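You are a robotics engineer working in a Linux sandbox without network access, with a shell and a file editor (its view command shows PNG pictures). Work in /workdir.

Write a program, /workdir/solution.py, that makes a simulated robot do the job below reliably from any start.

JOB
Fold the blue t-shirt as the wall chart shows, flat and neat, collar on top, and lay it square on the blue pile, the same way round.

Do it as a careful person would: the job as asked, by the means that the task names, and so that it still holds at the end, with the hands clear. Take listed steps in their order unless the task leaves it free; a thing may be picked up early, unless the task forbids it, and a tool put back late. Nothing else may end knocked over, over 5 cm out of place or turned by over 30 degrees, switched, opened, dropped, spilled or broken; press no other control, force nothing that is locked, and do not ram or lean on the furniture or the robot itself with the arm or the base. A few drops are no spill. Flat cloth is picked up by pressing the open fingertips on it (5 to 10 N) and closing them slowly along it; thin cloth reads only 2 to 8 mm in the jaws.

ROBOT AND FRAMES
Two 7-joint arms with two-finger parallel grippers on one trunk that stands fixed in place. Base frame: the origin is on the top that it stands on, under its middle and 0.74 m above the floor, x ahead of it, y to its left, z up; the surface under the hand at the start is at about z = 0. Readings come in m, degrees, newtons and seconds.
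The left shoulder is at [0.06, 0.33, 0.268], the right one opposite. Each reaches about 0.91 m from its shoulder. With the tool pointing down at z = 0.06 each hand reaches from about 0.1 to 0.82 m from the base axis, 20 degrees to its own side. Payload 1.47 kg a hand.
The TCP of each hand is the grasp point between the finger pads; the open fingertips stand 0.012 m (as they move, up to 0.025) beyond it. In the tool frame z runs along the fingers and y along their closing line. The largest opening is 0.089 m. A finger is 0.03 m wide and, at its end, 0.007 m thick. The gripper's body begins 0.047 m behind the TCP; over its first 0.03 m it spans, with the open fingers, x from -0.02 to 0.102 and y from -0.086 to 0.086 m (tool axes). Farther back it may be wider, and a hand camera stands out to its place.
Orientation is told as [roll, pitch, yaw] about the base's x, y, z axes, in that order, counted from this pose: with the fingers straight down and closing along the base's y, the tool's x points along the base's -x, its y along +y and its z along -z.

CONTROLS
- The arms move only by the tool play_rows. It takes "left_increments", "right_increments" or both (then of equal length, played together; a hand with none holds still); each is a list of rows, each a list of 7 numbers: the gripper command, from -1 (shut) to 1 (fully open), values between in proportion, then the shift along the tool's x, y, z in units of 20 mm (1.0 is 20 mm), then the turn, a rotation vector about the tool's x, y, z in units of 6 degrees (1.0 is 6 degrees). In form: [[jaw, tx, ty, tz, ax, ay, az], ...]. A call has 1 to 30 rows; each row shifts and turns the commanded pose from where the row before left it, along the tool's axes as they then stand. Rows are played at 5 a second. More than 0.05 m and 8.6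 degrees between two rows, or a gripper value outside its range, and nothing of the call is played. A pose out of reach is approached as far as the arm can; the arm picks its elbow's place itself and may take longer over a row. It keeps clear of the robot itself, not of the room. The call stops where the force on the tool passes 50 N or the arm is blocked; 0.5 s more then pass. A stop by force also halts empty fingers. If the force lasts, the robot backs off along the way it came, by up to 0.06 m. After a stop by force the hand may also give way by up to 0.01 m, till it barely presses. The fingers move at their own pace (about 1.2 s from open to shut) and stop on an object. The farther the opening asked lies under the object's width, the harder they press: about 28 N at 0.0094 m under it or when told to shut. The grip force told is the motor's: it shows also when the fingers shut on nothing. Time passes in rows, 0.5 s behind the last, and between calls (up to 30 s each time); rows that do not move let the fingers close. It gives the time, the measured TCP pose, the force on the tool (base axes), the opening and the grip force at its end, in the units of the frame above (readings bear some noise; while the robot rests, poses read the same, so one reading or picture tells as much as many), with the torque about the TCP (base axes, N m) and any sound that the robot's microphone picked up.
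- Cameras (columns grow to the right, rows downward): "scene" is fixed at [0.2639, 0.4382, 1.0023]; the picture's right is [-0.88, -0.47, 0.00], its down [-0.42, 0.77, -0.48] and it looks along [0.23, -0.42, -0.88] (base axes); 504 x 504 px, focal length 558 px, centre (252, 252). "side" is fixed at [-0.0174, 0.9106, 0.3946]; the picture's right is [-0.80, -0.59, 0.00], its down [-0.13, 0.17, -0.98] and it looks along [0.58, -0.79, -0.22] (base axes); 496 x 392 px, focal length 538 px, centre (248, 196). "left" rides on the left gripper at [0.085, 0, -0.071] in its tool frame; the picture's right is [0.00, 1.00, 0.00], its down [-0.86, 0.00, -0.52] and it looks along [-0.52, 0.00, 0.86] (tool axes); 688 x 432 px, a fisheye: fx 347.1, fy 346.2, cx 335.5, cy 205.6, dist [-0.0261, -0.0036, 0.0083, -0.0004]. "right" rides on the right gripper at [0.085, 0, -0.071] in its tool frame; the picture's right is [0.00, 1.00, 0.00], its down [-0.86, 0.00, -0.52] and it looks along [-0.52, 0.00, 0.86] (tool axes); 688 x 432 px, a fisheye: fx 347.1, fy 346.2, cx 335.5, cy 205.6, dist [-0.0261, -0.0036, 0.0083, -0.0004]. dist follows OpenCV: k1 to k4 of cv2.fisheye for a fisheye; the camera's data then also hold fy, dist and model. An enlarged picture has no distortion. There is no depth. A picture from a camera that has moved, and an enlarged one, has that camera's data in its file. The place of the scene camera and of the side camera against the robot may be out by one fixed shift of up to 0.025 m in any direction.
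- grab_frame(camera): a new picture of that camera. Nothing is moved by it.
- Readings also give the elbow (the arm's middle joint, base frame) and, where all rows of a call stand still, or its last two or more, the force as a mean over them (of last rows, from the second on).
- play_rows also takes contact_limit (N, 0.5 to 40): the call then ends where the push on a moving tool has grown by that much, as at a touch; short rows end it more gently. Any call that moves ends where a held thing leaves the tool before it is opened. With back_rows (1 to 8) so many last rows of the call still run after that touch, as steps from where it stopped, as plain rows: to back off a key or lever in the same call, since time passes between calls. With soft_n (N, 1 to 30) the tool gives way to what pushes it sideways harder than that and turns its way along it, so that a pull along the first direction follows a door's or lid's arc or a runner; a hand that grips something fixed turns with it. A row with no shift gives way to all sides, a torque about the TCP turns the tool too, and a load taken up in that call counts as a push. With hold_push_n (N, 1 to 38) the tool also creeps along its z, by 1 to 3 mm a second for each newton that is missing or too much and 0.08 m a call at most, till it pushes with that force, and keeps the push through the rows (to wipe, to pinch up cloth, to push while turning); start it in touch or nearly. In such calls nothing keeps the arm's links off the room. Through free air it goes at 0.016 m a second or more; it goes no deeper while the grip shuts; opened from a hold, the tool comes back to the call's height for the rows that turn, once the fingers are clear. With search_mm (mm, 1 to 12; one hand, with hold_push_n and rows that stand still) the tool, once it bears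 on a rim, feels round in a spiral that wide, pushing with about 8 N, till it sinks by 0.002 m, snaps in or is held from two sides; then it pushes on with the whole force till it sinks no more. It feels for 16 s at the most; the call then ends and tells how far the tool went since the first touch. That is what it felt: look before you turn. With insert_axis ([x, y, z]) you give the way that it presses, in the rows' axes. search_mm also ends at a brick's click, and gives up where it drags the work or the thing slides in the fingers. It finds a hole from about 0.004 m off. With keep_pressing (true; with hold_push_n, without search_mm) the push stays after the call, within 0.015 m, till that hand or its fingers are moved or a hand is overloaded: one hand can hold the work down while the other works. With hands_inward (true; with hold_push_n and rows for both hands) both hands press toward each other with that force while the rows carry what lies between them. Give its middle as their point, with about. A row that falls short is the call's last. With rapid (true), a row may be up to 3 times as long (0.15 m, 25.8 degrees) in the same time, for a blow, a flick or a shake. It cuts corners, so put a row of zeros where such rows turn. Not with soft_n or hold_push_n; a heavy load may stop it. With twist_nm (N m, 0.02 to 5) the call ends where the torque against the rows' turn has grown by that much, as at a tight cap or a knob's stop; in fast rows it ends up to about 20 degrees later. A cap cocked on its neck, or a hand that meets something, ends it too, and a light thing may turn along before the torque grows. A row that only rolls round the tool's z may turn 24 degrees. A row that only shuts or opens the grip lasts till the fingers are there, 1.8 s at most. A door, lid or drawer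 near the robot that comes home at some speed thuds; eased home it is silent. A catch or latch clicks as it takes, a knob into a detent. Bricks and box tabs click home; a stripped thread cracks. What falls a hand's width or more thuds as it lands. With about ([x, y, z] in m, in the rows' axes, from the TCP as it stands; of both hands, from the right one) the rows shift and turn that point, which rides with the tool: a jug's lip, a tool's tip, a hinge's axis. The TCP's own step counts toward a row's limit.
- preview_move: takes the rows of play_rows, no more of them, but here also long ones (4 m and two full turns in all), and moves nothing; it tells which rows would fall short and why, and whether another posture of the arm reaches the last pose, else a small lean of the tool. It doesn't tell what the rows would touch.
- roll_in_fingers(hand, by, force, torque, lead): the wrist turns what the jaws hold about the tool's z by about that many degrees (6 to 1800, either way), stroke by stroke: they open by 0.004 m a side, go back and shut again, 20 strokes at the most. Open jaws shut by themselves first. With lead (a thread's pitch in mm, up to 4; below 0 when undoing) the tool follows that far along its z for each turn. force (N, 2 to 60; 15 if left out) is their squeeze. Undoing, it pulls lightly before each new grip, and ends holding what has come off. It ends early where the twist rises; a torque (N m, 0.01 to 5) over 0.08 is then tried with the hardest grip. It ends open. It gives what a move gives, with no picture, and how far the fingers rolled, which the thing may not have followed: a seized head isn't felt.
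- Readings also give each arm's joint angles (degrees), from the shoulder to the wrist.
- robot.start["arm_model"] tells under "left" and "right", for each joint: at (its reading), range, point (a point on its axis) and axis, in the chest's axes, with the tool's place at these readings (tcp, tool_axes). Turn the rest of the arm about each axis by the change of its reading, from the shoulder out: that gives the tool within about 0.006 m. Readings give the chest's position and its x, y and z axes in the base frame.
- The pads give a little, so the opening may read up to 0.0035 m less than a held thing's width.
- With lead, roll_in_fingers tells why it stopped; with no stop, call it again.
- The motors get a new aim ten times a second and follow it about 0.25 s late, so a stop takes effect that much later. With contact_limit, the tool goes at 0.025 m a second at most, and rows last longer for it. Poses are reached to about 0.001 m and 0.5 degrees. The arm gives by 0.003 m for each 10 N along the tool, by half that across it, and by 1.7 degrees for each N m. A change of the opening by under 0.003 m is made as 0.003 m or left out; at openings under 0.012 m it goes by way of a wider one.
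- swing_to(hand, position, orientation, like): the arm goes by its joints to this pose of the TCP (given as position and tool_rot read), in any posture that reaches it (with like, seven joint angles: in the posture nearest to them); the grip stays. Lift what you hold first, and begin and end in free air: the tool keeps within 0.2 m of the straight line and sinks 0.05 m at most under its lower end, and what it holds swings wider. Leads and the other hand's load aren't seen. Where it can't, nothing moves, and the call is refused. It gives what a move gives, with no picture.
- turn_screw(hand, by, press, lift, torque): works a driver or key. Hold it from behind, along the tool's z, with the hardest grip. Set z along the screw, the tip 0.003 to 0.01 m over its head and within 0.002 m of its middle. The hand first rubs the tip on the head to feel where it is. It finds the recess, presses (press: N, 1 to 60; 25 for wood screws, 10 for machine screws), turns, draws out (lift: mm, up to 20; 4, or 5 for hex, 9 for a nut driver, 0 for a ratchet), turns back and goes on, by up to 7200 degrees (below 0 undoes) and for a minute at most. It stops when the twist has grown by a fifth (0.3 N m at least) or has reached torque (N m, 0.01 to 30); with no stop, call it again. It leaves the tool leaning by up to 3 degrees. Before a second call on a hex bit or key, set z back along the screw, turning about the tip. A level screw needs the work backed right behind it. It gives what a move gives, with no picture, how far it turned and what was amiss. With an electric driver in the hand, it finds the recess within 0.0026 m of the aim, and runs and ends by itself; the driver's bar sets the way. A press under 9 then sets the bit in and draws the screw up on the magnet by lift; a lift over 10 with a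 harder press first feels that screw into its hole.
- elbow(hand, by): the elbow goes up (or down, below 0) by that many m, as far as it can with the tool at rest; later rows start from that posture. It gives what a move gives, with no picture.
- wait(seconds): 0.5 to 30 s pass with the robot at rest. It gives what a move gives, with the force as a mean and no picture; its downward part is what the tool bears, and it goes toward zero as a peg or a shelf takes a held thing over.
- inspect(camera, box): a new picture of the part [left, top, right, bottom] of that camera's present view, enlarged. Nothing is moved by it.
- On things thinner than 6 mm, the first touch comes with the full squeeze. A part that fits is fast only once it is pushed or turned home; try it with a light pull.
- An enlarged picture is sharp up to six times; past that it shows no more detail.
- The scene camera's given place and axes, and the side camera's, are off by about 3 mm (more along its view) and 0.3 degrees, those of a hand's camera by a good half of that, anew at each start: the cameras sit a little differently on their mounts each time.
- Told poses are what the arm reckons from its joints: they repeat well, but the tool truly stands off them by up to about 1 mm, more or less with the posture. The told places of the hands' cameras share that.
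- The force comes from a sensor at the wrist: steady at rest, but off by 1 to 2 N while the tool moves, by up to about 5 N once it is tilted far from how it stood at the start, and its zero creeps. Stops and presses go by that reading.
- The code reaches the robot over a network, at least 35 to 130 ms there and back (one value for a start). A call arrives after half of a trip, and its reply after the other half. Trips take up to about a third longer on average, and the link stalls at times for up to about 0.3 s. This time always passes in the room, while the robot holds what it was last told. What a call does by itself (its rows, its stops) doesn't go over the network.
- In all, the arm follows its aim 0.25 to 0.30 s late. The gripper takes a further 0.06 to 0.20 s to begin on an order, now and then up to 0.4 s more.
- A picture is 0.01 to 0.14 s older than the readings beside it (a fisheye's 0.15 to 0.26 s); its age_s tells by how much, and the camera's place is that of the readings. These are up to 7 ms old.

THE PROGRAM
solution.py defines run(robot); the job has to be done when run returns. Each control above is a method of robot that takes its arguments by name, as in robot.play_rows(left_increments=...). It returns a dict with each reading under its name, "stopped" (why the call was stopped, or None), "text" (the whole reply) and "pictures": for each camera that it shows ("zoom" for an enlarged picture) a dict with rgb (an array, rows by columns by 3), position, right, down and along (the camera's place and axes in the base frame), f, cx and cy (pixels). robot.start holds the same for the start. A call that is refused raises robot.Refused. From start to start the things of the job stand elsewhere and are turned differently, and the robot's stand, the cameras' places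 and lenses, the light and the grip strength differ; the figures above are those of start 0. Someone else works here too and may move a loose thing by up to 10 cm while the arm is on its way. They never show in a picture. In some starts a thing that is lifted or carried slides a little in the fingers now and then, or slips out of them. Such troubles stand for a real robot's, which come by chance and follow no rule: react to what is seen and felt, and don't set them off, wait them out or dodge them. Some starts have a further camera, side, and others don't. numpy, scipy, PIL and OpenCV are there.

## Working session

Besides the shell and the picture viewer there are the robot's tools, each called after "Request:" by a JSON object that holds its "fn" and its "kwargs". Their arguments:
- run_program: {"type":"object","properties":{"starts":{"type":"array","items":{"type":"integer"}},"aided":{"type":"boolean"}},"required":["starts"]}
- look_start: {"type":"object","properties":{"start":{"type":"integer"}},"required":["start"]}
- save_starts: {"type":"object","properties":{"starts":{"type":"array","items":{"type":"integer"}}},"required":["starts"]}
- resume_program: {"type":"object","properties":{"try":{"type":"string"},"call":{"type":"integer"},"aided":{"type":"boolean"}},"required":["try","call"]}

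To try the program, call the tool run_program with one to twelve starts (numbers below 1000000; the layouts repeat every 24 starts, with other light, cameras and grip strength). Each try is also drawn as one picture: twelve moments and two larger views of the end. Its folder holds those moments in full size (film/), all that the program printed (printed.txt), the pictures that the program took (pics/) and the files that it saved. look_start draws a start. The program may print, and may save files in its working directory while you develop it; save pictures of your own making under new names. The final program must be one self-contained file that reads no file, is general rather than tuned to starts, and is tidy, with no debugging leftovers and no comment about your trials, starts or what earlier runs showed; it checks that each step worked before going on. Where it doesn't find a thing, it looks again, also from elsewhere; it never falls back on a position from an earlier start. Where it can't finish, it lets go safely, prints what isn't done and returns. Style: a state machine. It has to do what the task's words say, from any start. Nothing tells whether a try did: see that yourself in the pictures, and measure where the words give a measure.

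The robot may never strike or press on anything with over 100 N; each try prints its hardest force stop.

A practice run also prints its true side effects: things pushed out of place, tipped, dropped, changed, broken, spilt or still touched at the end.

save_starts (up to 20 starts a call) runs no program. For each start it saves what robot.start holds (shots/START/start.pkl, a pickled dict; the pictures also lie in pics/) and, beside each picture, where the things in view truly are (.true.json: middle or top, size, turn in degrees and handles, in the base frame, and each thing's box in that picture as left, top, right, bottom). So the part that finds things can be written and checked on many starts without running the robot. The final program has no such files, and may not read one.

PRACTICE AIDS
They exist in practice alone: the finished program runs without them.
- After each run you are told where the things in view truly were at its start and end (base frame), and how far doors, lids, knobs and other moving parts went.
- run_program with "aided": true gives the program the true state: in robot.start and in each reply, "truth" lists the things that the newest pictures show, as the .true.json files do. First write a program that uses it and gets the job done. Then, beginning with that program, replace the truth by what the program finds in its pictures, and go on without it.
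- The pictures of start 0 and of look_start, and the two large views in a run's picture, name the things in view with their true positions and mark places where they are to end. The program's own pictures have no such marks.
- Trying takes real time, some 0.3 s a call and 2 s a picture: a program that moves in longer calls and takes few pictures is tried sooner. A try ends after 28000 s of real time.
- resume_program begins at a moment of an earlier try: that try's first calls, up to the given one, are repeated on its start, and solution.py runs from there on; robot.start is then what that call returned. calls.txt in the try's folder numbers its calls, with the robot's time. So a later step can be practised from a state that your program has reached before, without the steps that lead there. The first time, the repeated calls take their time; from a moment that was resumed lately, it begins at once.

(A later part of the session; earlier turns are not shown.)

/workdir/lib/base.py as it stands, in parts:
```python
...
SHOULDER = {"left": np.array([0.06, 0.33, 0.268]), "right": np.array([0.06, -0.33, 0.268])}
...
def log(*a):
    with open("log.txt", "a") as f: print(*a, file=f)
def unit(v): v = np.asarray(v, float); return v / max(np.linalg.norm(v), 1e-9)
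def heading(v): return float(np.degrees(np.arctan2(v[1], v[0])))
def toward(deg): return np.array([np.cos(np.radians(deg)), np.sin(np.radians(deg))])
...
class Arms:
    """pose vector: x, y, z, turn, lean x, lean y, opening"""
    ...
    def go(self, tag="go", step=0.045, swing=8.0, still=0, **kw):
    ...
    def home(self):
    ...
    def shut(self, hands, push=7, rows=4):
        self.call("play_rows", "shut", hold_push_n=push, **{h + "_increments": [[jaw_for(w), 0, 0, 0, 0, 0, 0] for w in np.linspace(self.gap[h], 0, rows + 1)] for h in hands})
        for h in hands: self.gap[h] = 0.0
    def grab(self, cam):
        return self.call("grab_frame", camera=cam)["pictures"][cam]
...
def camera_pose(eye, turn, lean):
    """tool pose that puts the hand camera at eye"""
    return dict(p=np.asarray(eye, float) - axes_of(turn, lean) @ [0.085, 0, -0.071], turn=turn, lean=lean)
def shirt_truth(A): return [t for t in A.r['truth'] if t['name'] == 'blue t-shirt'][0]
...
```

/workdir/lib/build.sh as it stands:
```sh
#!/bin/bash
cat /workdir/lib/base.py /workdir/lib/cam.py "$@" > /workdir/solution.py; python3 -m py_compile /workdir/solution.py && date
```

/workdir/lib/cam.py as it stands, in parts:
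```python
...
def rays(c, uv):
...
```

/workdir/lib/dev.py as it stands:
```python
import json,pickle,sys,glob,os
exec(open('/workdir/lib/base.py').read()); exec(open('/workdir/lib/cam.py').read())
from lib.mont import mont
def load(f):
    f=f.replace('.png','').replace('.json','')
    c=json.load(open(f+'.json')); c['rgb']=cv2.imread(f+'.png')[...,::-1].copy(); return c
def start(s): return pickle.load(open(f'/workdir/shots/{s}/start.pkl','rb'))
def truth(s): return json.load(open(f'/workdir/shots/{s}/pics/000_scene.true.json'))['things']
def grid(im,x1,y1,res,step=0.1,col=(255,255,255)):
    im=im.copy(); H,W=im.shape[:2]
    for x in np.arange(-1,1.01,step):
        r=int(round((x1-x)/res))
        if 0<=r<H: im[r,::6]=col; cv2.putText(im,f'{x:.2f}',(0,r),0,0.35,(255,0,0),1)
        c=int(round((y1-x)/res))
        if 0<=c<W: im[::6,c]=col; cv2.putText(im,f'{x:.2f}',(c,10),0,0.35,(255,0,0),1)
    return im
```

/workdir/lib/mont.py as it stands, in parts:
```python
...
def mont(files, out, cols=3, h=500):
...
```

View /workdir/v/a.png

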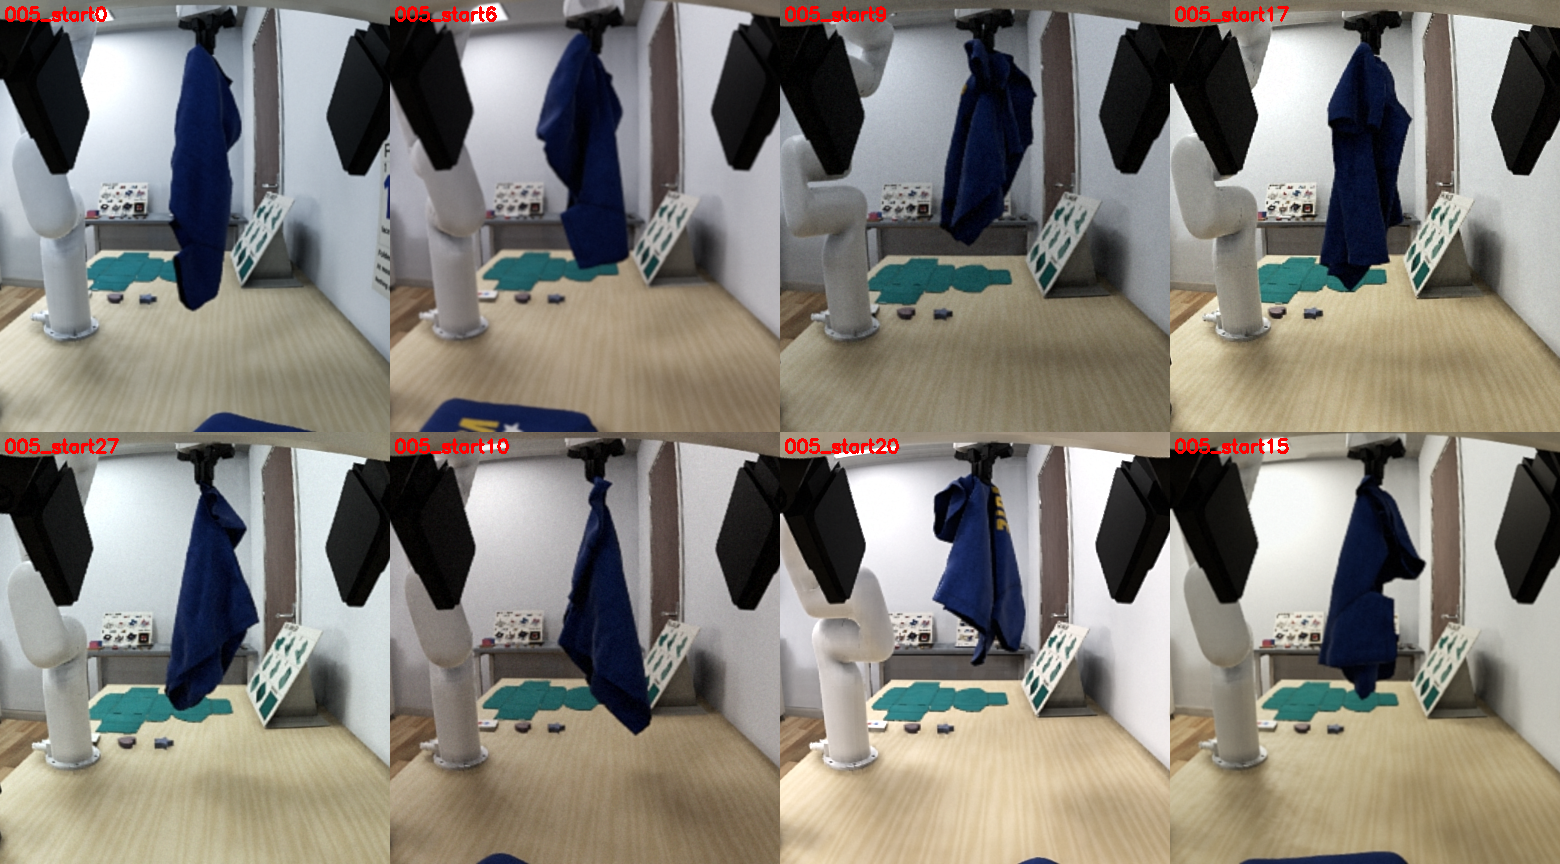

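```bash
cd /workdir; python3 - <<EOF
from lib.dev import *
R='runs/005_start'
ims=[R+'6/pics/006_zoom.png',R+'10/pics/008_left.png']
for s in (0,10,20,17):
    f=sorted(glob.glob(R+f'{s}/pics/*_side.png'))[-1]; ims.append(f)
mont(ims,'v/a.png',3,480)
EOF
```

```text
(no output)
```

View /workdir/v/a.png

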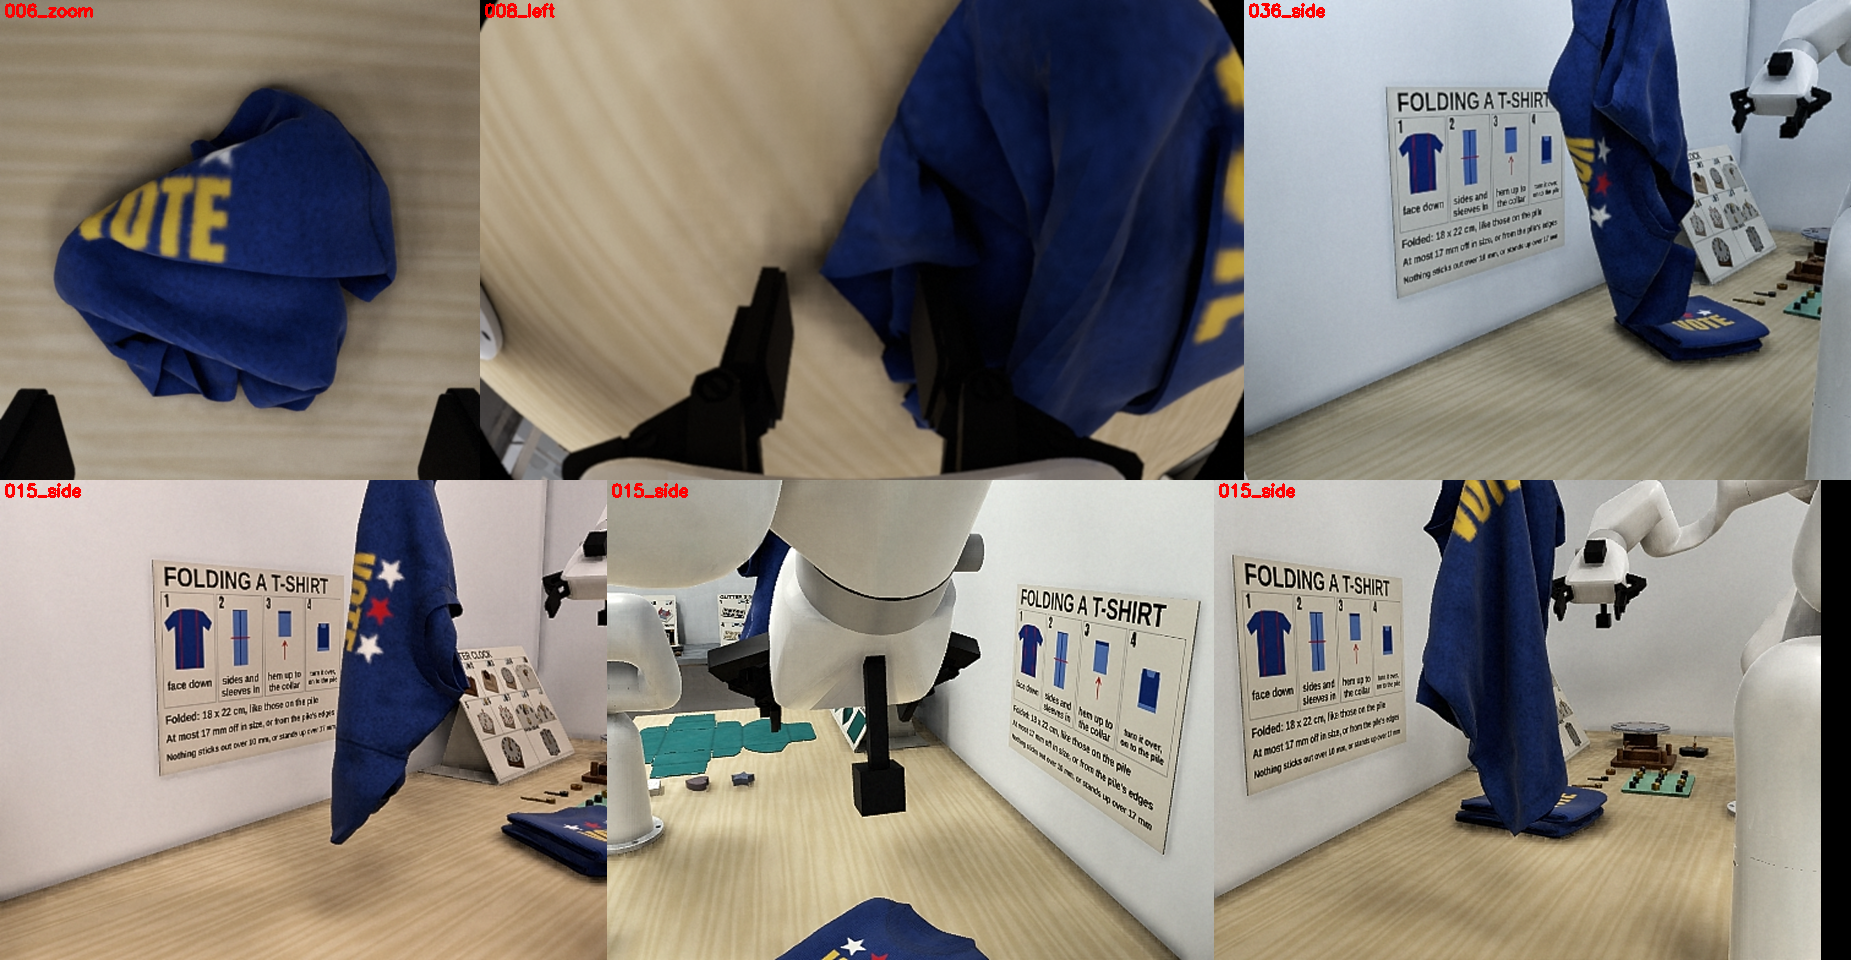

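```bash
cd /workdir
cat > lib/vis.py <<'EOF'
def blue(rgb):
    im = cv2.GaussianBlur(rgb, (0, 0), 0.8).astype(np.float32)
    r, g, b = im[..., 0], im[..., 1], im[..., 2]
    return ((b > 1.4 * g + 3) & (b > 1.7 * r + 3)).astype(np.uint8)
def lowest_ray(c, hold):
    m = cv2.morphologyEx(blue(c["rgb"]), cv2.MORPH_CLOSE, np.ones((5, 5)))
    m = cv2.morphologyEx(m, cv2.MORPH_OPEN, np.ones((2, 2)))
    v, u = np.nonzero(m)
    d = rays(c, np.stack([u, v], -1)); o = np.array(c["position"])
    t = (d[:, :2] @ (hold[:2] - o[:2])) / np.sum(d[:, :2] ** 2, 1)
    P = o + d * t[:, None]
    near = (np.linalg.norm(P[:, :2] - hold[:2], axis=1) < 0.14) & (t > 0)
    m[v[~near], u[~near]] = 0
    n, lab, st, _ = cv2.connectedComponentsWithStats(m)
    own = lab[v, u] == 1 + np.argmax(st[1:, 4])
    low = own & (P[:, 2] < P[own, 2].min() + 0.012)
    p = P[low].mean(0); p[2] = P[own, 2].min()
    return o, unit(p - o), p
def meet(lines):
    M = [np.eye(3) - np.outer(d, d) for _, d in lines]
    return np.linalg.solve(sum(M), sum(m @ o for m, (o, _) in zip(M, lines)))
def best_turn(h, line, places, spins=None):
    spins = spins or [0] * len(places)
    az = [heading(np.asarray(p)[:2] - SHOULDER[h][:2]) for p in places]
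    return min((line + 180 * k for k in range(-3, 4)), key=lambda t: max(abs(t + s - a) for a, s in zip(az, spins)))
def pinch(A, gap=0.04, push=7, z=0.033, **spots):
    A.go('over', **{h: [dict(p=(*s[0][:2], 0.11), turn=s[1], lean=(0, 0), gap=gap), dict(p=(*s[0][:2], z))] for h, s in spots.items()})
    A.go('press', **{h: dict() for h in spots}, still=1, hold_push_n=push)
    A.shut(list(spots), push)
def top_look(A, c, h='left', zoom=True):
    A.go('look', **{h: camera_pose((c[0] + 0.02, c[1], 0.56), 0, (18, 0)) | dict(gap=0.0888)})
    return A.grab(h)
def tr(A):
    T = shirt_truth(A); log('   truth', T['own_corners'], T['neck'], T['lies_open'], T['top_z']); return T
EOF
cat > e3.py <<'EOF'
def run(robot):
    A = Arms(robot)
    T = shirt_truth(A); c=np.array(T['centre'])
    mode = {(0.425,0.044):0,(0.415,0.044):1,(0.415,0.069):2,(0.391,0.065):3,(0.408,0.038):4,(0.479,0.136):5,(0.374,0.101):6,(0.477,0.055):7,(0.318,0.134):8,(0.43,0.158):9}[tuple(T['centre'][:2])]
    A.home()
    a=heading(np.array(T['neck'])-c)
    def loc(x,y): return np.array([*(c[:2]+toward(a)*x+toward(a+90)*y),0])
    g=[loc(-0.08,0.08),loc(-0.08,0.08),loc(-0.08,0.08),loc(-0.08,0.08),loc(-0.04,-0.09),loc(-0.04,-0.09),loc(0.09,-0.04),loc(0.09,-0.04),loc(-0.095,0.035),loc(-0.095,0.035)][mode]
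    hold=np.array([0.36,0.10,0.58])
    turn=best_turn('left',heading(g-c)+90,[g,hold])
    A.go(right=dict(p=(0.36,-0.22,0.25),turn=-90,lean=(0,60)))
    pinch(A,left=(g,turn))
    A.go('lift',left=[dict(p=(*g[:2],0.25)),dict(p=hold)],still=3)
    c1=A.grab('right'); o1,d1,p1=lowest_ray(c1,hold); tr(A)
    A.go(right=dict(p=(p1[0]+0.07,p1[1]-0.14,max(p1[2],0.1)+0.04)))
    c2=A.grab('right'); o2,d2,p2=lowest_ray(c2,hold); tr(A)
    tip=meet([(o1,d1),(o2,d2)]); log('tip',p1,p2,tip)
    g=tip+[0,0,0.022]; d=np.array([0,np.sin(np.radians(60)),-0.5])
    A.go('reach',right=[dict(p=g-[0,0.07,0]),dict(p=g)])
    A.grab('right')
    A.go('shut',right=dict(gap=0.0),still=1)
    A.grab('side')
    L=np.linalg.norm(hold-[0,0,0.015]-g); log('length',L)
    yr=-0.03; yl=yr+L
    tl=best_turn('left',90,[hold,(0.3,yl),(0.55,yl)])
    A.go('stretch',left=[dict(p=(0.33,0.3,0.5)),dict(p=(0.25,yl,0.38),turn=tl)],right=[dict(p=(0.33,0.02,0.22),lean=(0,30)),dict(p=(0.25,yr,0.38),lean=(0,0))],still=3)
    A.grab('side'); A.grab('scene'); tr(A)
    A.go('lay',left=[dict(p=(0.56,yl,0.05)),dict(p=(0.58,yl,0.035))],right=[dict(p=(0.56,yr,0.05)),dict(p=(0.58,yr,0.035))],step=0.035)
    A.go('free',left=[dict(gap=0.06),dict(p=(0.55,yl,0.15))],right=[dict(gap=0.06),dict(p=(0.55,yr,0.15))])
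    A.go('look',left=camera_pose((0.44,0.22,0.56),0,(18,0))|dict(gap=0.0888),right=dict(p=(0.35,-0.2,0.3),turn=0))
    A.grab('left'); A.grab('scene'); T=tr(A)
EOF
lib/build.sh lib/vis.py e3.py
```

```text
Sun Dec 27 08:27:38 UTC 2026
```

Request:
{"fn": "run_program", "kwargs": {"starts": [5,7,9,12,13,14,17,18,23,3], "aided": true}}

```text
start 5: the program ran to its end; ended at 43 s after 22 calls; force stops 0; side effects: none; picture: runs/006_start5/film.png
truly, at the start (base frame, m): blue t-shirt middle [0.425, 0.044, 0.022], its own corners (two of the hem, then the upper outer ends) [[0.423, 0.075, 0.001], [0.402, 0.054, 0.002], [0.448, -0.009, 0.001], [0.34, 0.068, 0.006]], the middle of its top edge [0.506, 0.048, 0.012], 24% lying open; folded blue t-shirt middle [0.368, -0.229, 0.031], turned -78.0 degrees; folded blue t-shirt middle [0.379, -0.217, 0.01], turned -80.0 degrees; star paperweight middle [0.205, 0.421, 0.008], turned -82.0 degrees
truly, at the end (base frame, m): blue t-shirt middle [0.39, 0.413, 0.022], its own corners (two of the hem, then the upper outer ends) [[0.297, 0.458, 0.01], [0.351, 0.332, 0.001], [0.389, 0.366, 0.001], [0.542, 0.495, 0.001]], the middle of its top edge [0.341, 0.509, 0.002], 29% lying open; folded blue t-shirt middle [0.368, -0.229, 0.031], turned -78.0 degrees; folded blue t-shirt middle [0.379, -0.217, 0.01], turned -80.0 degrees; small hour marker middle [0.303, -0.421, 0.012], turned -90.0 degrees; large hour marker middle [0.258, -0.421, 0.012], turned -90.0 degrees; minute hand middle [0.396, -0.426, 0.004], turned -82.0 degrees; small hour marker middle [0.213, -0.421, 0.012], turned -90.0 degrees; small hour marker middle [0.303, -0.466, 0.012], turned -90.0 degrees; small hour marker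 middle [0.258, -0.466, 0.012], turned -90.0 degrees; large hour marker middle [0.213, -0.466, 0.012], turned -90.0 degrees; hour hand middle [0.387, -0.492, 0.004], turned -82.0 degrees; marker holder middle [0.258, -0.489, 0.004], turned -90.0 degrees; large hour marker middle [0.303, -0.511, 0.012], turned -90.0 degrees; small hour marker middle [0.258, -0.511, 0.012], turned -90.0 degrees; small hour marker middle [0.213, -0.511, 0.012], turned -90.0 degrees
truly, parts that move: teal mailer right lid wing turns from 90 (shut) to 0 (open) degrees: 0 at the start, 0 to 0 on the way, 0 at the end; teal mailer right back ear turns from 90 (shut) to 0 (open) degrees: 0 at the start, 0 to 0 on the way, 0 at the end; teal mailer right inner wall turns from 90 (shut) to 0 (open) degrees: 0 at the start, 0 to 0 on the way, 0 at the end; teal mailer right wall top turns from 90 (shut) to 0 (open) degrees: 0 at the start, 0 to 0 on the way, 0 at the end; teal mailer right outer wall turns from 90 (shut) to 0 (open) degrees: -0 at the start, -0 to -0 on the way, -0 at the end; teal mailer tuck flap turns from 90 (shut) to 0 (open) degrees: -0 at the start, -0 to -0 on the way, -0 at the end; teal mailer lid turns from 90 (shut) to 0 (open) degrees: -0 at the start, -0 to -0 on the way, -0 at the end

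start 7: the program ran to its end; ended at 45 s after 22 calls; force stops 0; side effects: none; picture: runs/006_start7/film.png
truly, at the start (base frame, m): blue t-shirt middle [0.415, 0.044, 0.022], its own corners (two of the hem, then the upper outer ends) [[0.423, 0.075, 0.001], [0.396, 0.061, 0.002], [0.421, -0.013, 0.001], [0.342, 0.093, 0.006]], the middle of its top edge [0.494, 0.024, 0.012], 24% lying open; star paperweight middle [0.255, 0.421, 0.008], turned -82.0 degrees; folded blue t-shirt middle [0.314, -0.188, 0.031], turned -102.0 degrees; folded blue t-shirt middle [0.324, -0.189, 0.01], turned -105.0 degrees; heart paperweight middle [0.163, 0.421, 0.008], turned -100.0 degrees; teal mailer right lid wing middle [0.313, 0.632, 0.002], turned to 0.0 degrees (shut 90.0, open 0.0); teal mailer right back ear middle [0.215, 0.623, 0.002], turned to 0.0 degrees (shut 90.0, open 0.0); teal mailer right inner wall middle [0.118, 0.532, 0.002], turned to 0.0 degrees (shut 90.0, open 0.0)
truly, at the end (base frame, m): blue t-shirt middle [0.366, 0.427, 0.019], its own corners (two of the hem, then the upper outer ends) [[0.269, 0.463, 0.049], [0.403, 0.309, 0.004], [0.293, 0.406, 0.001], [0.577, 0.519, 0.003]], the middle of its top edge [0.336, 0.446, 0.035], 31% lying open; folded blue t-shirt middle [0.314, -0.188, 0.031], turned -102.0 degrees; folded blue t-shirt middle [0.324, -0.189, 0.01], turned -105.0 degrees; small hour marker middle [0.353, -0.422, 0.012], turned -90.0 degrees; large hour marker middle [0.308, -0.422, 0.012], turned -90.0 degrees; small hour marker middle [0.263, -0.422, 0.012], turned -90.0 degrees; minute hand middle [0.446, -0.426, 0.004], turned -82.0 degrees; small hour marker middle [0.353, -0.467, 0.012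], turned -90.0 degrees; small hour marker middle [0.308, -0.467, 0.012], turned -90.0 degrees; large hour marker middle [0.263, -0.467, 0.012], turned -90.0 degrees; marker holder middle [0.308, -0.489, 0.004], turned -90.0 degrees; hour hand middle [0.437, -0.492, 0.004], turned -82.0 degrees; large hour marker middle [0.353, -0.512, 0.012], turned -90.0 degrees; small hour marker middle [0.308, -0.512, 0.012], turned -90.0 degrees; small hour marker middle [0.263, -0.512, 0.012], turned -90.0 degrees
truly, parts that move: teal mailer right lid wing turns from 90 (shut) to 0 (open) degrees: 0 at the start, 0 to 0 on the way, 0 at the end; teal mailer right back ear turns from 90 (shut) to 0 (open) degrees: 0 at the start, 0 to 0 on the way, 0 at the end; teal mailer right inner wall turns from 90 (shut) to 0 (open) degrees: 0 at the start, 0 to 0 on the way, 0 at the end; teal mailer right wall top turns from 90 (shut) to 0 (open) degrees: 0 at the start, 0 to 0 on the way, 0 at the end; teal mailer right outer wall turns from 90 (shut) to 0 (open) degrees: -0 at the start, -0 to -0 on the way, -0 at the end; teal mailer tuck flap turns from 90 (shut) to 0 (open) degrees: -0 at the start, -0 to -0 on the way, -0 at the end; teal mailer lid turns from 90 (shut) to 0 (open) degrees: -0 at the start, -0 to -0 on the way, -0 at the end

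start 9: the program ran to its end; ended at 50 s after 22 calls; force stops 0; side effects: none; picture: runs/006_start9/film.png
truly, at the start (base frame, m): blue t-shirt middle [0.415, 0.069, 0.022], its own corners (two of the hem, then the upper outer ends) [[0.409, 0.1, 0.001], [0.39, 0.076, 0.002], [0.443, 0.019, 0.001], [0.327, 0.083, 0.006]], the middle of its top edge [0.494, 0.083, 0.012], 25% lying open; star paperweight middle [0.255, 0.421, 0.008], turned -82.0 degrees; heart paperweight middle [0.163, 0.421, 0.008], turned -100.0 degrees; folded blue t-shirt middle [0.352, -0.251, 0.031], turned -68.0 degrees; folded blue t-shirt middle [0.36, -0.243, 0.01], turned -71.0 degrees; teal mailer right lid wing middle [0.313, 0.632, 0.002], turned to 0.0 degrees (shut 90.0, open 0.0)
truly, at the end (base frame, m): blue t-shirt middle [0.375, 0.456, 0.02], its own corners (two of the hem, then the upper outer ends) [[0.293, 0.472, 0.038], [0.35, 0.371, 0.002], [0.337, 0.439, 0.001], [0.558, 0.391, 0.006]], the middle of its top edge [0.318, 0.438, 0.059], 29% lying open; folded blue t-shirt middle [0.352, -0.251, 0.031], turned -68.0 degrees; folded blue t-shirt middle [0.36, -0.243, 0.01], turned -71.0 degrees; small hour marker middle [0.353, -0.422, 0.012], turned -90.0 degrees; large hour marker middle [0.308, -0.422, 0.012], turned -90.0 degrees; small hour marker middle [0.263, -0.422, 0.012], turned -90.0 degrees; minute hand middle [0.446, -0.426, 0.004], turned -82.0 degrees; small hour marker middle [0.353, -0.467, 0.012], turned -90.0 degrees; small hour marker middle [0.308, -0.467, 0.012], turned -90.0 degrees; large hour marker middle [0.263, -0.467, 0.012], turned -90.0 degrees; marker holder middle [0.308, -0.489, 0.004], turned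 -90.0 degrees; large hour marker middle [0.353, -0.512, 0.012], turned -90.0 degrees; hour hand middle [0.437, -0.492, 0.004], turned -82.0 degrees; small hour marker middle [0.308, -0.512, 0.012], turned -90.0 degrees; small hour marker middle [0.263, -0.512, 0.012], turned -90.0 degrees
truly, parts that move: teal mailer right lid wing turns from 90 (shut) to 0 (open) degrees: 0 at the start, 0 to 0 on the way, 0 at the end; teal mailer right inner wall turns from 90 (shut) to 0 (open) degrees: 0 at the start, 0 to 0 on the way, 0 at the end; teal mailer right back ear turns from 90 (shut) to 0 (open) degrees: 0 at the start, 0 to 0 on the way, 0 at the end; teal mailer right wall top turns from 90 (shut) to 0 (open) degrees: 0 at the start, 0 to 0 on the way, 0 at the end; teal mailer right outer wall turns from 90 (shut) to 0 (open) degrees: -0 at the start, -0 to -0 on the way, -0 at the end; teal mailer tuck flap turns from 90 (shut) to 0 (open) degrees: -0 at the start, -0 to -0 on the way, -0 at the end; teal mailer lid turns from 90 (shut) to 0 (open) degrees: -0 at the start, -0 to -0 on the way, -0 at the end

start 12: the program ran to its end; ended at 45 s after 22 calls; force stops 0; side effects: none; picture: runs/006_start12/film.png
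truly, at the start (base frame, m): blue t-shirt middle [0.391, 0.065, 0.022], its own corners (two of the hem, then the upper outer ends) [[0.382, 0.095, 0.001], [0.366, 0.07, 0.002], [0.423, 0.017, 0.001], [0.302, 0.072, 0.006]], the middle of its top edge [0.469, 0.085, 0.012], 25% lying open; folded blue t-shirt middle [0.285, -0.182, 0.031], turned -95.0 degrees; folded blue t-shirt middle [0.295, -0.184, 0.01], turned -98.0 degrees; star paperweight middle [0.205, 0.421, 0.008], turned -82.0 degrees; heart paperweight middle [0.113, 0.421, 0.008], turned -100.0 degrees; teal mailer right lid wing middle [0.263, 0.632, 0.002], turned to 0.0 degrees (shut 90.0, open 0.0)
truly, at the end (base frame, m): blue t-shirt middle [0.379, 0.464, 0.018], its own corners (two of the hem, then the upper outer ends) [[0.315, 0.522, 0.01], [0.313, 0.362, 0.002], [0.391, 0.37, 0.002], [0.517, 0.433, 0.005]], the middle of its top edge [0.333, 0.556, 0.002], 30% lying open; folded blue t-shirt middle [0.285, -0.182, 0.031], turned -95.0 degrees; folded blue t-shirt middle [0.295, -0.184, 0.01], turned -98.0 degrees; small hour marker middle [0.303, -0.422, 0.012], turned -90.0 degrees; large hour marker middle [0.258, -0.422, 0.012], turned -90.0 degrees; minute hand middle [0.396, -0.426, 0.004], turned -82.0 degrees; small hour marker middle [0.213, -0.422, 0.012], turned -90.0 degrees; small hour marker middle [0.303, -0.467, 0.012], turned -90.0 degrees; small hour marker middle [0.258, -0.467, 0.012], turned -90.0 degrees; large hour marker middle [0.213, -0.467, 0.012], turned -90.0 degrees; hour hand middle [0.387, -0.492, 0.004], turned -82.0 degrees; marker holder middle [0.258, -0.489, 0.004], turned -90.0 degrees; large hour marker middle [0.303, -0.512, 0.012], turned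 -90.0 degrees; small hour marker middle [0.258, -0.512, 0.012], turned -90.0 degrees; small hour marker middle [0.213, -0.512, 0.012], turned -90.0 degrees
truly, parts that move: teal mailer right lid wing turns from 90 (shut) to 0 (open) degrees: 0 at the start, 0 to 0 on the way, 0 at the end; teal mailer right back ear turns from 90 (shut) to 0 (open) degrees: 0 at the start, 0 to 0 on the way, 0 at the end; teal mailer right inner wall turns from 90 (shut) to 0 (open) degrees: 0 at the start, 0 to 0 on the way, 0 at the end; teal mailer right wall top turns from 90 (shut) to 0 (open) degrees: 0 at the start, 0 to 0 on the way, 0 at the end; teal mailer right outer wall turns from 90 (shut) to 0 (open) degrees: -0 at the start, -0 to -0 on the way, -0 at the end; teal mailer tuck flap turns from 90 (shut) to 0 (open) degrees: -0 at the start, -0 to -0 on the way, -0 at the end; teal mailer lid turns from 90 (shut) to 0 (open) degrees: -0 at the start, -0 to -0 on the way, -0 at the end

start 13: the program ran to its end; ended at 39 s after 22 calls; force stops 0; side effects: none; picture: runs/006_start13/film.png
truly, at the start (base frame, m): blue t-shirt middle [0.408, 0.038, 0.022], its own corners (two of the hem, then the upper outer ends) [[0.407, 0.069, 0.001], [0.385, 0.049, 0.002], [0.428, -0.016, 0.001], [0.324, 0.065, 0.006]], the middle of its top edge [0.489, 0.039, 0.012], 24% lying open; folded blue t-shirt middle [0.275, -0.232, 0.031], turned -120.0 degrees; folded blue t-shirt middle [0.283, -0.229, 0.01], turned -123.0 degrees; star paperweight middle [0.255, 0.421, 0.008], turned -82.0 degrees; small hour marker middle [0.353, -0.422, 0.012], turned -90.0 degrees; large hour marker middle [0.308, -0.422, 0.012], turned -90.0 degrees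; heart paperweight middle [0.163, 0.421, 0.008], turned -100.0 degrees; minute hand middle [0.446, -0.426, 0.004], turned -82.0 degrees; small hour marker middle [0.263, -0.422, 0.012], turned -90.0 degrees
truly, at the end (base frame, m): blue t-shirt middle [0.569, 0.166, 0.015], its own corners (two of the hem, then the upper outer ends) [[0.58, -0.031, 0.004], [0.643, 0.138, 0.008], [0.544, 0.292, 0.032], [0.6, -0.021, 0.012]], the middle of its top edge [0.508, 0.173, 0.002], 28% lying open; folded blue t-shirt middle [0.275, -0.232, 0.031], turned -120.0 degrees; folded blue t-shirt middle [0.283, -0.229, 0.01], turned -123.0 degrees; small hour marker middle [0.353, -0.422, 0.012], turned -90.0 degrees; large hour marker middle [0.308, -0.422, 0.012], turned -90.0 degrees; small hour marker middle [0.263, -0.422, 0.012], turned -90.0 degrees; minute hand middle [0.446, -0.426, 0.004], turned -82.0 degrees; small hour marker middle [0.353, -0.467, 0.012], turned -90.0 degrees; small hour marker middle [0.308, -0.467, 0.012], turned -90.0 degrees; large hour marker middle [0.263, -0.467, 0.012], turned -90.0 degrees; marker holder middle [0.308, -0.489, 0.004], turned -90.0 degrees; large hour marker middle [0.353, -0.512, 0.012], turned -90.0 degrees; hour hand middle [0.437, -0.492, 0.004], turned -82.0 degrees; small hour marker middle [0.308, -0.512, 0.012], turned -90.0 degrees; small hour marker middle [0.263, -0.512, 0.012], turned -90.0 degrees
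truly, parts that move: teal mailer right inner wall turns from 90 (shut) to 0 (open) degrees: 0 at the start, 0 to 0 on the way, 0 at the end; teal mailer right wall top turns from 90 (shut) to 0 (open) degrees: 0 at the start, 0 to 0 on the way, 0 at the end; teal mailer right lid wing turns from 90 (shut) to 0 (open) degrees: 0 at the start, 0 to 0 on the way, 0 at the end; teal mailer tuck flap turns from 90 (shut) to 0 (open) degrees: -0 at the start, -0 to -0 on the way, -0 at the end; teal mailer right back ear turns from 90 (shut) to 0 (open) degrees: 0 at the start, 0 to 0 on the way, 0 at the end

start 14: the program ran to its end; ended at 41 s after 22 calls; force stops 0; side effects: none; picture: runs/006_start14/film.png
truly, at the start (base frame, m): blue t-shirt middle [0.479, 0.136, 0.022], its own corners (two of the hem, then the upper outer ends) [[0.47, 0.166, 0.001], [0.454, 0.14, 0.002], [0.513, 0.089, 0.001], [0.39, 0.14, 0.006]], the middle of its top edge [0.557, 0.158, 0.012], 24% lying open; star paperweight middle [0.255, 0.421, 0.008], turned -82.0 degrees; folded blue t-shirt middle [0.317, -0.242, 0.031], turned -100.0 degrees; heart paperweight middle [0.163, 0.421, 0.008], turned -100.0 degrees; folded blue t-shirt middle [0.327, -0.244, 0.01], turned -103.0 degrees
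truly, at the end (base frame, m): blue t-shirt middle [0.49, 0.218, 0.009], its own corners (two of the hem, then the upper outer ends) [[0.266, 0.122, 0.007], [0.366, 0.374, 0.002], [0.505, 0.337, 0.012], [0.584, -0.024, 0.017]], the middle of its top edge [0.573, 0.164, 0.002], 64% lying open; folded blue t-shirt middle [0.317, -0.242, 0.031], turned -100.0 degrees; folded blue t-shirt middle [0.327, -0.244, 0.01], turned -103.0 degrees; small hour marker middle [0.353, -0.422, 0.012], turned -90.0 degrees; large hour marker middle [0.308, -0.422, 0.012], turned -90.0 degrees; small hour marker middle [0.263, -0.422, 0.012], turned -90.0 degrees; minute hand middle [0.446, -0.426, 0.004], turned -82.0 degrees; small hour marker middle [0.353, -0.467, 0.012], turned -90.0 degrees; small hour marker middle [0.308, -0.467, 0.012], turned -90.0 degrees; large hour marker middle [0.263, -0.467, 0.012], turned -90.0 degrees; marker holder middle [0.308, -0.489, 0.004], turned -90.0 degrees; large hour marker middle [0.353, -0.512, 0.012], turned -90.0 degrees; hour hand middle [0.437, -0.492, 0.004], turned -82.0 degrees; small hour marker middle [0.308, -0.512, 0.012], turned -90.0 degrees; small hour marker middle [0.263, -0.512, 0.012], turned -90.0 degrees
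truly, parts that move: teal mailer right inner wall turns from 90 (shut) to 0 (open) degrees: 0 at the start, 0 to 0 on the way, 0 at the end; teal mailer right wall top turns from 90 (shut) to 0 (open) degrees: 0 at the start, 0 to 0 on the way, 0 at the end; teal mailer right lid wing turns from 90 (shut) to 0 (open) degrees: 0 at the start, 0 to 0 on the way, 0 at the end; teal mailer tuck flap turns from 90 (shut) to 0 (open) degrees: -0 at the start, -0 to -0 on the way, -0 at the end; teal mailer right back ear turns from 90 (shut) to 0 (open) degrees: 0 at the start, 0 to 0 on the way, 0 at the end

start 17: the program ran to its end; ended at 38 s after 22 calls; force stops 0; side effects: none; picture: runs/006_start17/film.png
truly, at the start (base frame, m): blue t-shirt middle [0.374, 0.101, 0.022], its own corners (two of the hem, then the upper outer ends) [[0.38, 0.132, 0.001], [0.354, 0.117, 0.002], [0.383, 0.044, 0.001], [0.298, 0.146, 0.006]], the middle of its top edge [0.453, 0.085, 0.012], 24% lying open; folded blue t-shirt middle [0.436, -0.186, 0.031], turned -99.0 degrees; folded blue t-shirt middle [0.446, -0.188, 0.01], turned -102.0 degrees; star paperweight middle [0.205, 0.421, 0.008], turned -82.0 degrees; heart paperweight middle [0.113, 0.421, 0.008], turned -100.0 degrees; minute hand middle [0.396, -0.426, 0.004], turned -82.0 degrees
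truly, at the end (base frame, m): blue t-shirt middle [0.543, 0.192, 0.013], its own corners (two of the hem, then the upper outer ends) [[0.582, -0.037, 0.002], [0.595, 0.028, 0.03], [0.58, 0.251, 0.001], [0.367, 0.141, 0.011]], the middle of its top edge [0.487, 0.369, 0.002], 47% lying open; folded blue t-shirt middle [0.436, -0.186, 0.031], turned -99.0 degrees; folded blue t-shirt middle [0.446, -0.188, 0.01], turned -102.0 degrees; small hour marker middle [0.303, -0.421, 0.012], turned -90.0 degrees; large hour marker middle [0.258, -0.421, 0.012], turned -90.0 degrees; minute hand middle [0.396, -0.426, 0.004], turned -82.0 degrees; small hour marker middle [0.213, -0.421, 0.012], turned -90.0 degrees; small hour marker middle [0.303, -0.466, 0.012], turned -90.0 degrees; small hour marker middle [0.258, -0.466, 0.012], turned -90.0 degrees; large hour marker middle [0.213, -0.466, 0.012], turned -90.0 degrees; hour hand middle [0.387, -0.492, 0.004], turned -82.0 degrees; marker holder middle [0.258, -0.489, 0.004], turned -90.0 degrees; large hour marker middle [0.303, -0.511, 0.012], turned -90.0 degrees; small hour marker middle [0.258, -0.511, 0.012], turned -90.0 degrees; small hour marker middle [0.213, -0.511, 0.012], turned -90.0 degrees
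truly, parts that move: teal mailer right inner wall turns from 90 (shut) to 0 (open) degrees: 0 at the start, 0 to 0 on the way, 0 at the end; teal mailer right lid wing turns from 90 (shut) to 0 (open) degrees: 0 at the start, 0 to 0 on the way, 0 at the end; teal mailer tuck flap turns from 90 (shut) to 0 (open) degrees: -0 at the start, -0 to -0 on the way, -0 at the end

start 18: the program ran to its end; ended at 42 s after 22 calls; force stops 0; side effects: none; picture: runs/006_start18/film.png
truly, at the start (base frame, m): blue t-shirt middle [0.477, 0.055, 0.022], its own corners (two of the hem, then the upper outer ends) [[0.468, 0.085, 0.001], [0.452, 0.06, 0.002], [0.509, 0.007, 0.001], [0.388, 0.062, 0.006]], the middle of its top edge [0.555, 0.075, 0.012], 25% lying open; star paperweight middle [0.255, 0.421, 0.008], turned -82.0 degrees; folded blue t-shirt middle [0.273, -0.269, 0.031], turned -84.0 degrees; folded blue t-shirt middle [0.285, -0.26, 0.01], turned -87.0 degrees; heart paperweight middle [0.163, 0.421, 0.008], turned -100.0 degrees; teal mailer right lid wing middle [0.313, 0.632, 0.002], turned to 0.0 degrees (shut 90.0, open 0.0); minute hand middle [0.446, -0.426, 0.004], turned -82.0 degrees; small hour marker middle [0.353, -0.422, 0.012], turned -90.0 degrees
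truly, at the end (base frame, m): blue t-shirt middle [0.525, 0.196, 0.01], its own corners (two of the hem, then the upper outer ends) [[0.582, -0.044, 0.002], [0.497, 0.028, 0.002], [0.504, 0.319, 0.001], [0.349, 0.158, 0.007]], the middle of its top edge [0.494, 0.375, 0.002], 47% lying open; folded blue t-shirt middle [0.273, -0.269, 0.031], turned -84.0 degrees; folded blue t-shirt middle [0.285, -0.26, 0.01], turned -87.0 degrees; small hour marker middle [0.353, -0.422, 0.012], turned -90.0 degrees; large hour marker middle [0.308, -0.422, 0.012], turned -90.0 degrees; small hour marker middle [0.263, -0.422, 0.012], turned -90.0 degrees; minute hand middle [0.446, -0.426, 0.004], turned -82.0 degrees; small hour marker middle [0.353, -0.467, 0.012], turned -90.0 degrees; small hour marker middle [0.308, -0.467, 0.012], turned -90.0 degrees; large hour marker middle [0.263, -0.467, 0.012], turned -90.0 degrees; marker holder middle [0.308, -0.489, 0.004], turned -90.0 degrees; large hour marker middle [0.353, -0.512, 0.012], turned -90.0 degrees; hour hand middle [0.437, -0.492, 0.004], turned -82.0 degrees; small hour marker middle [0.308, -0.512, 0.012], turned -90.0 degrees; small hour marker middle [0.263, -0.512, 0.012], turned -90.0 degrees
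truly, parts that move: teal mailer right lid wing turns from 90 (shut) to 0 (open) degrees: 0 at the start, 0 to 0 on the way, 0 at the end; teal mailer right inner wall turns from 90 (shut) to 0 (open) degrees: 0 at the start, 0 to 0 on the way, 0 at the end; teal mailer right wall top turns from 90 (shut) to 0 (open) degrees: 0 at the start, 0 to 0 on the way, 0 at the end; teal mailer tuck flap turns from 90 (shut) to 0 (open) degrees: -0 at the start, -0 to -0 on the way, -0 at the end; teal mailer right back ear turns from 90 (shut) to 0 (open) degrees: 0 at the start, 0 to 0 on the way, 0 at the end

start 23: the program ran to its end; ended at 46 s after 22 calls; force stops 0; side effects: none; picture: runs/006_start23/film.png
truly, at the start (base frame, m): blue t-shirt middle [0.318, 0.134, 0.022], its own corners (two of the hem, then the upper outer ends) [[0.324, 0.165, 0.001], [0.298, 0.15, 0.002], [0.325, 0.077, 0.001], [0.243, 0.181, 0.006]], the middle of its top edge [0.397, 0.116, 0.012], 25% lying open; folded blue t-shirt middle [0.314, -0.238, 0.031], turned -112.0 degrees; folded blue t-shirt middle [0.323, -0.234, 0.01], turned -115.0 degrees; star paperweight middle [0.155, 0.421, 0.008], turned -82.0 degrees
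truly, at the end (base frame, m): blue t-shirt middle [0.51, 0.209, 0.008], its own corners (two of the hem, then the upper outer ends) [[0.295, 0.343, 0.004], [0.334, 0.032, 0.004], [0.604, -0.022, 0.016], [0.583, 0.453, 0.014]], the middle of its top edge [0.583, 0.208, 0.001], 72% lying open; folded blue t-shirt middle [0.314, -0.238, 0.031], turned -112.0 degrees; folded blue t-shirt middle [0.323, -0.234, 0.01], turned -115.0 degrees; minute hand middle [0.346, -0.426, 0.004], turned -82.0 degrees; small hour marker middle [0.253, -0.422, 0.012], turned -90.0 degrees; large hour marker middle [0.208, -0.422, 0.012], turned -90.0 degrees; small hour marker middle [0.253, -0.467, 0.012], turned -90.0 degrees; small hour marker middle [0.163, -0.422, 0.012], turned -90.0 degrees; hour hand middle [0.337, -0.492, 0.004], turned -82.0 degrees; small hour marker middle [0.208, -0.467, 0.012], turned -90.0 degrees; large hour marker middle [0.163, -0.467, 0.012], turned -90.0 degrees; large hour marker middle [0.253, -0.512, 0.012], turned -90.0 degrees; marker holder middle [0.208, -0.489, 0.004], turned -90.0 degrees; small hour marker middle [0.208, -0.512, 0.012], turned -90.0 degrees
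truly, parts that move: teal mailer right lid wing turns from 90 (shut) to 0 (open) degrees: 0 at the start, 0 to 0 on the way, 0 at the end; teal mailer right back ear turns from 90 (shut) to 0 (open) degrees: 0 at the start, 0 to 0 on the way, 0 at the end; teal mailer tuck flap turns from 90 (shut) to 0 (open) degrees: -0 at the start, -0 to -0 on the way, -0 at the end

start 3: the program ran to its end; ended at 40 s after 22 calls; force stops 0; side effects: none; picture: runs/006_start3/film.png
truly, at the start (base frame, m): blue t-shirt middle [0.43, 0.158, 0.022], its own corners (two of the hem, then the upper outer ends) [[0.42, 0.188, 0.001], [0.405, 0.162, 0.002], [0.466, 0.112, 0.001], [0.342, 0.159, 0.006]], the middle of its top edge [0.507, 0.183, 0.012], 24% lying open; folded blue t-shirt middle [0.306, -0.183, 0.031], turned -61.0 degrees; folded blue t-shirt middle [0.312, -0.178, 0.01], turned -64.0 degrees; star paperweight middle [0.255, 0.421, 0.008], turned -82.0 degrees; teal mailer right lid wing middle [0.313, 0.632, 0.002], turned to 0.0 degrees (shut 90.0, open 0.0); mailer leaflet middle [0.607, 0.746, 0.133], turned -90.0 degrees; heart paperweight middle [0.163, 0.421, 0.008], turned -100.0 degrees; teal mailer tuck flap middle [0.405, 0.746, 0.002], turned to -0.0 degrees (shut 90.0, open 0.0); teal mailer right back ear middle [0.215, 0.623, 0.002], turned to 0.0 degrees (shut 90.0, open 0.0)
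truly, at the end (base frame, m): blue t-shirt middle [0.57, 0.202, 0.016], its own corners (two of the hem, then the upper outer ends) [[0.546, 0.344, 0.015], [0.458, 0.213, 0.005], [0.589, -0.062, 0.007], [0.563, 0.406, 0.011]], the middle of its top edge [0.517, 0.173, 0.005], 37% lying open; folded blue t-shirt middle [0.306, -0.183, 0.031], turned -61.0 degrees; folded blue t-shirt middle [0.312, -0.178, 0.01], turned -64.0 degrees; small hour marker middle [0.353, -0.422, 0.012], turned -90.0 degrees; large hour marker middle [0.308, -0.422, 0.012], turned -90.0 degrees; small hour marker middle [0.263, -0.422, 0.012], turned -90.0 degrees; minute hand middle [0.446, -0.426, 0.004], turned -82.0 degrees; small hour marker middle [0.353, -0.467, 0.012], turned -90.0 degrees; small hour marker middle [0.308, -0.467, 0.012], turned -90.0 degrees; large hour marker middle [0.263, -0.467, 0.012], turned -90.0 degrees; marker holder middle [0.308, -0.489, 0.004], turned -90.0 degrees; large hour marker middle [0.353, -0.512, 0.012], turned -90.0 degrees; hour hand middle [0.437, -0.492, 0.004], turned -82.0 degrees; small hour marker middle [0.308, -0.512, 0.012], turned -90.0 degrees; small hour marker middle [0.263, -0.512, 0.012], turned -90.0 degrees
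truly, parts that move: teal mailer right lid wing turns from 90 (shut) to 0 (open) degrees: 0 at the start, 0 to 0 on the way, 0 at the end; teal mailer tuck flap turns from 90 (shut) to 0 (open) degrees: -0 at the start, -0 to -0 on the way, -0 at the end; teal mailer right back ear turns from 90 (shut) to 0 (open) degrees: 0 at the start, 0 to 0 on the way, 0 at the end; teal mailer right inner wall turns from 90 (shut) to 0 (open) degrees: 0 at the start, 0 to 0 on the way, 0 at the end; teal mailer lid turns from 90 (shut) to 0 (open) degrees: -0 at the start, -0 to -0 on the way, -0 at the end
```

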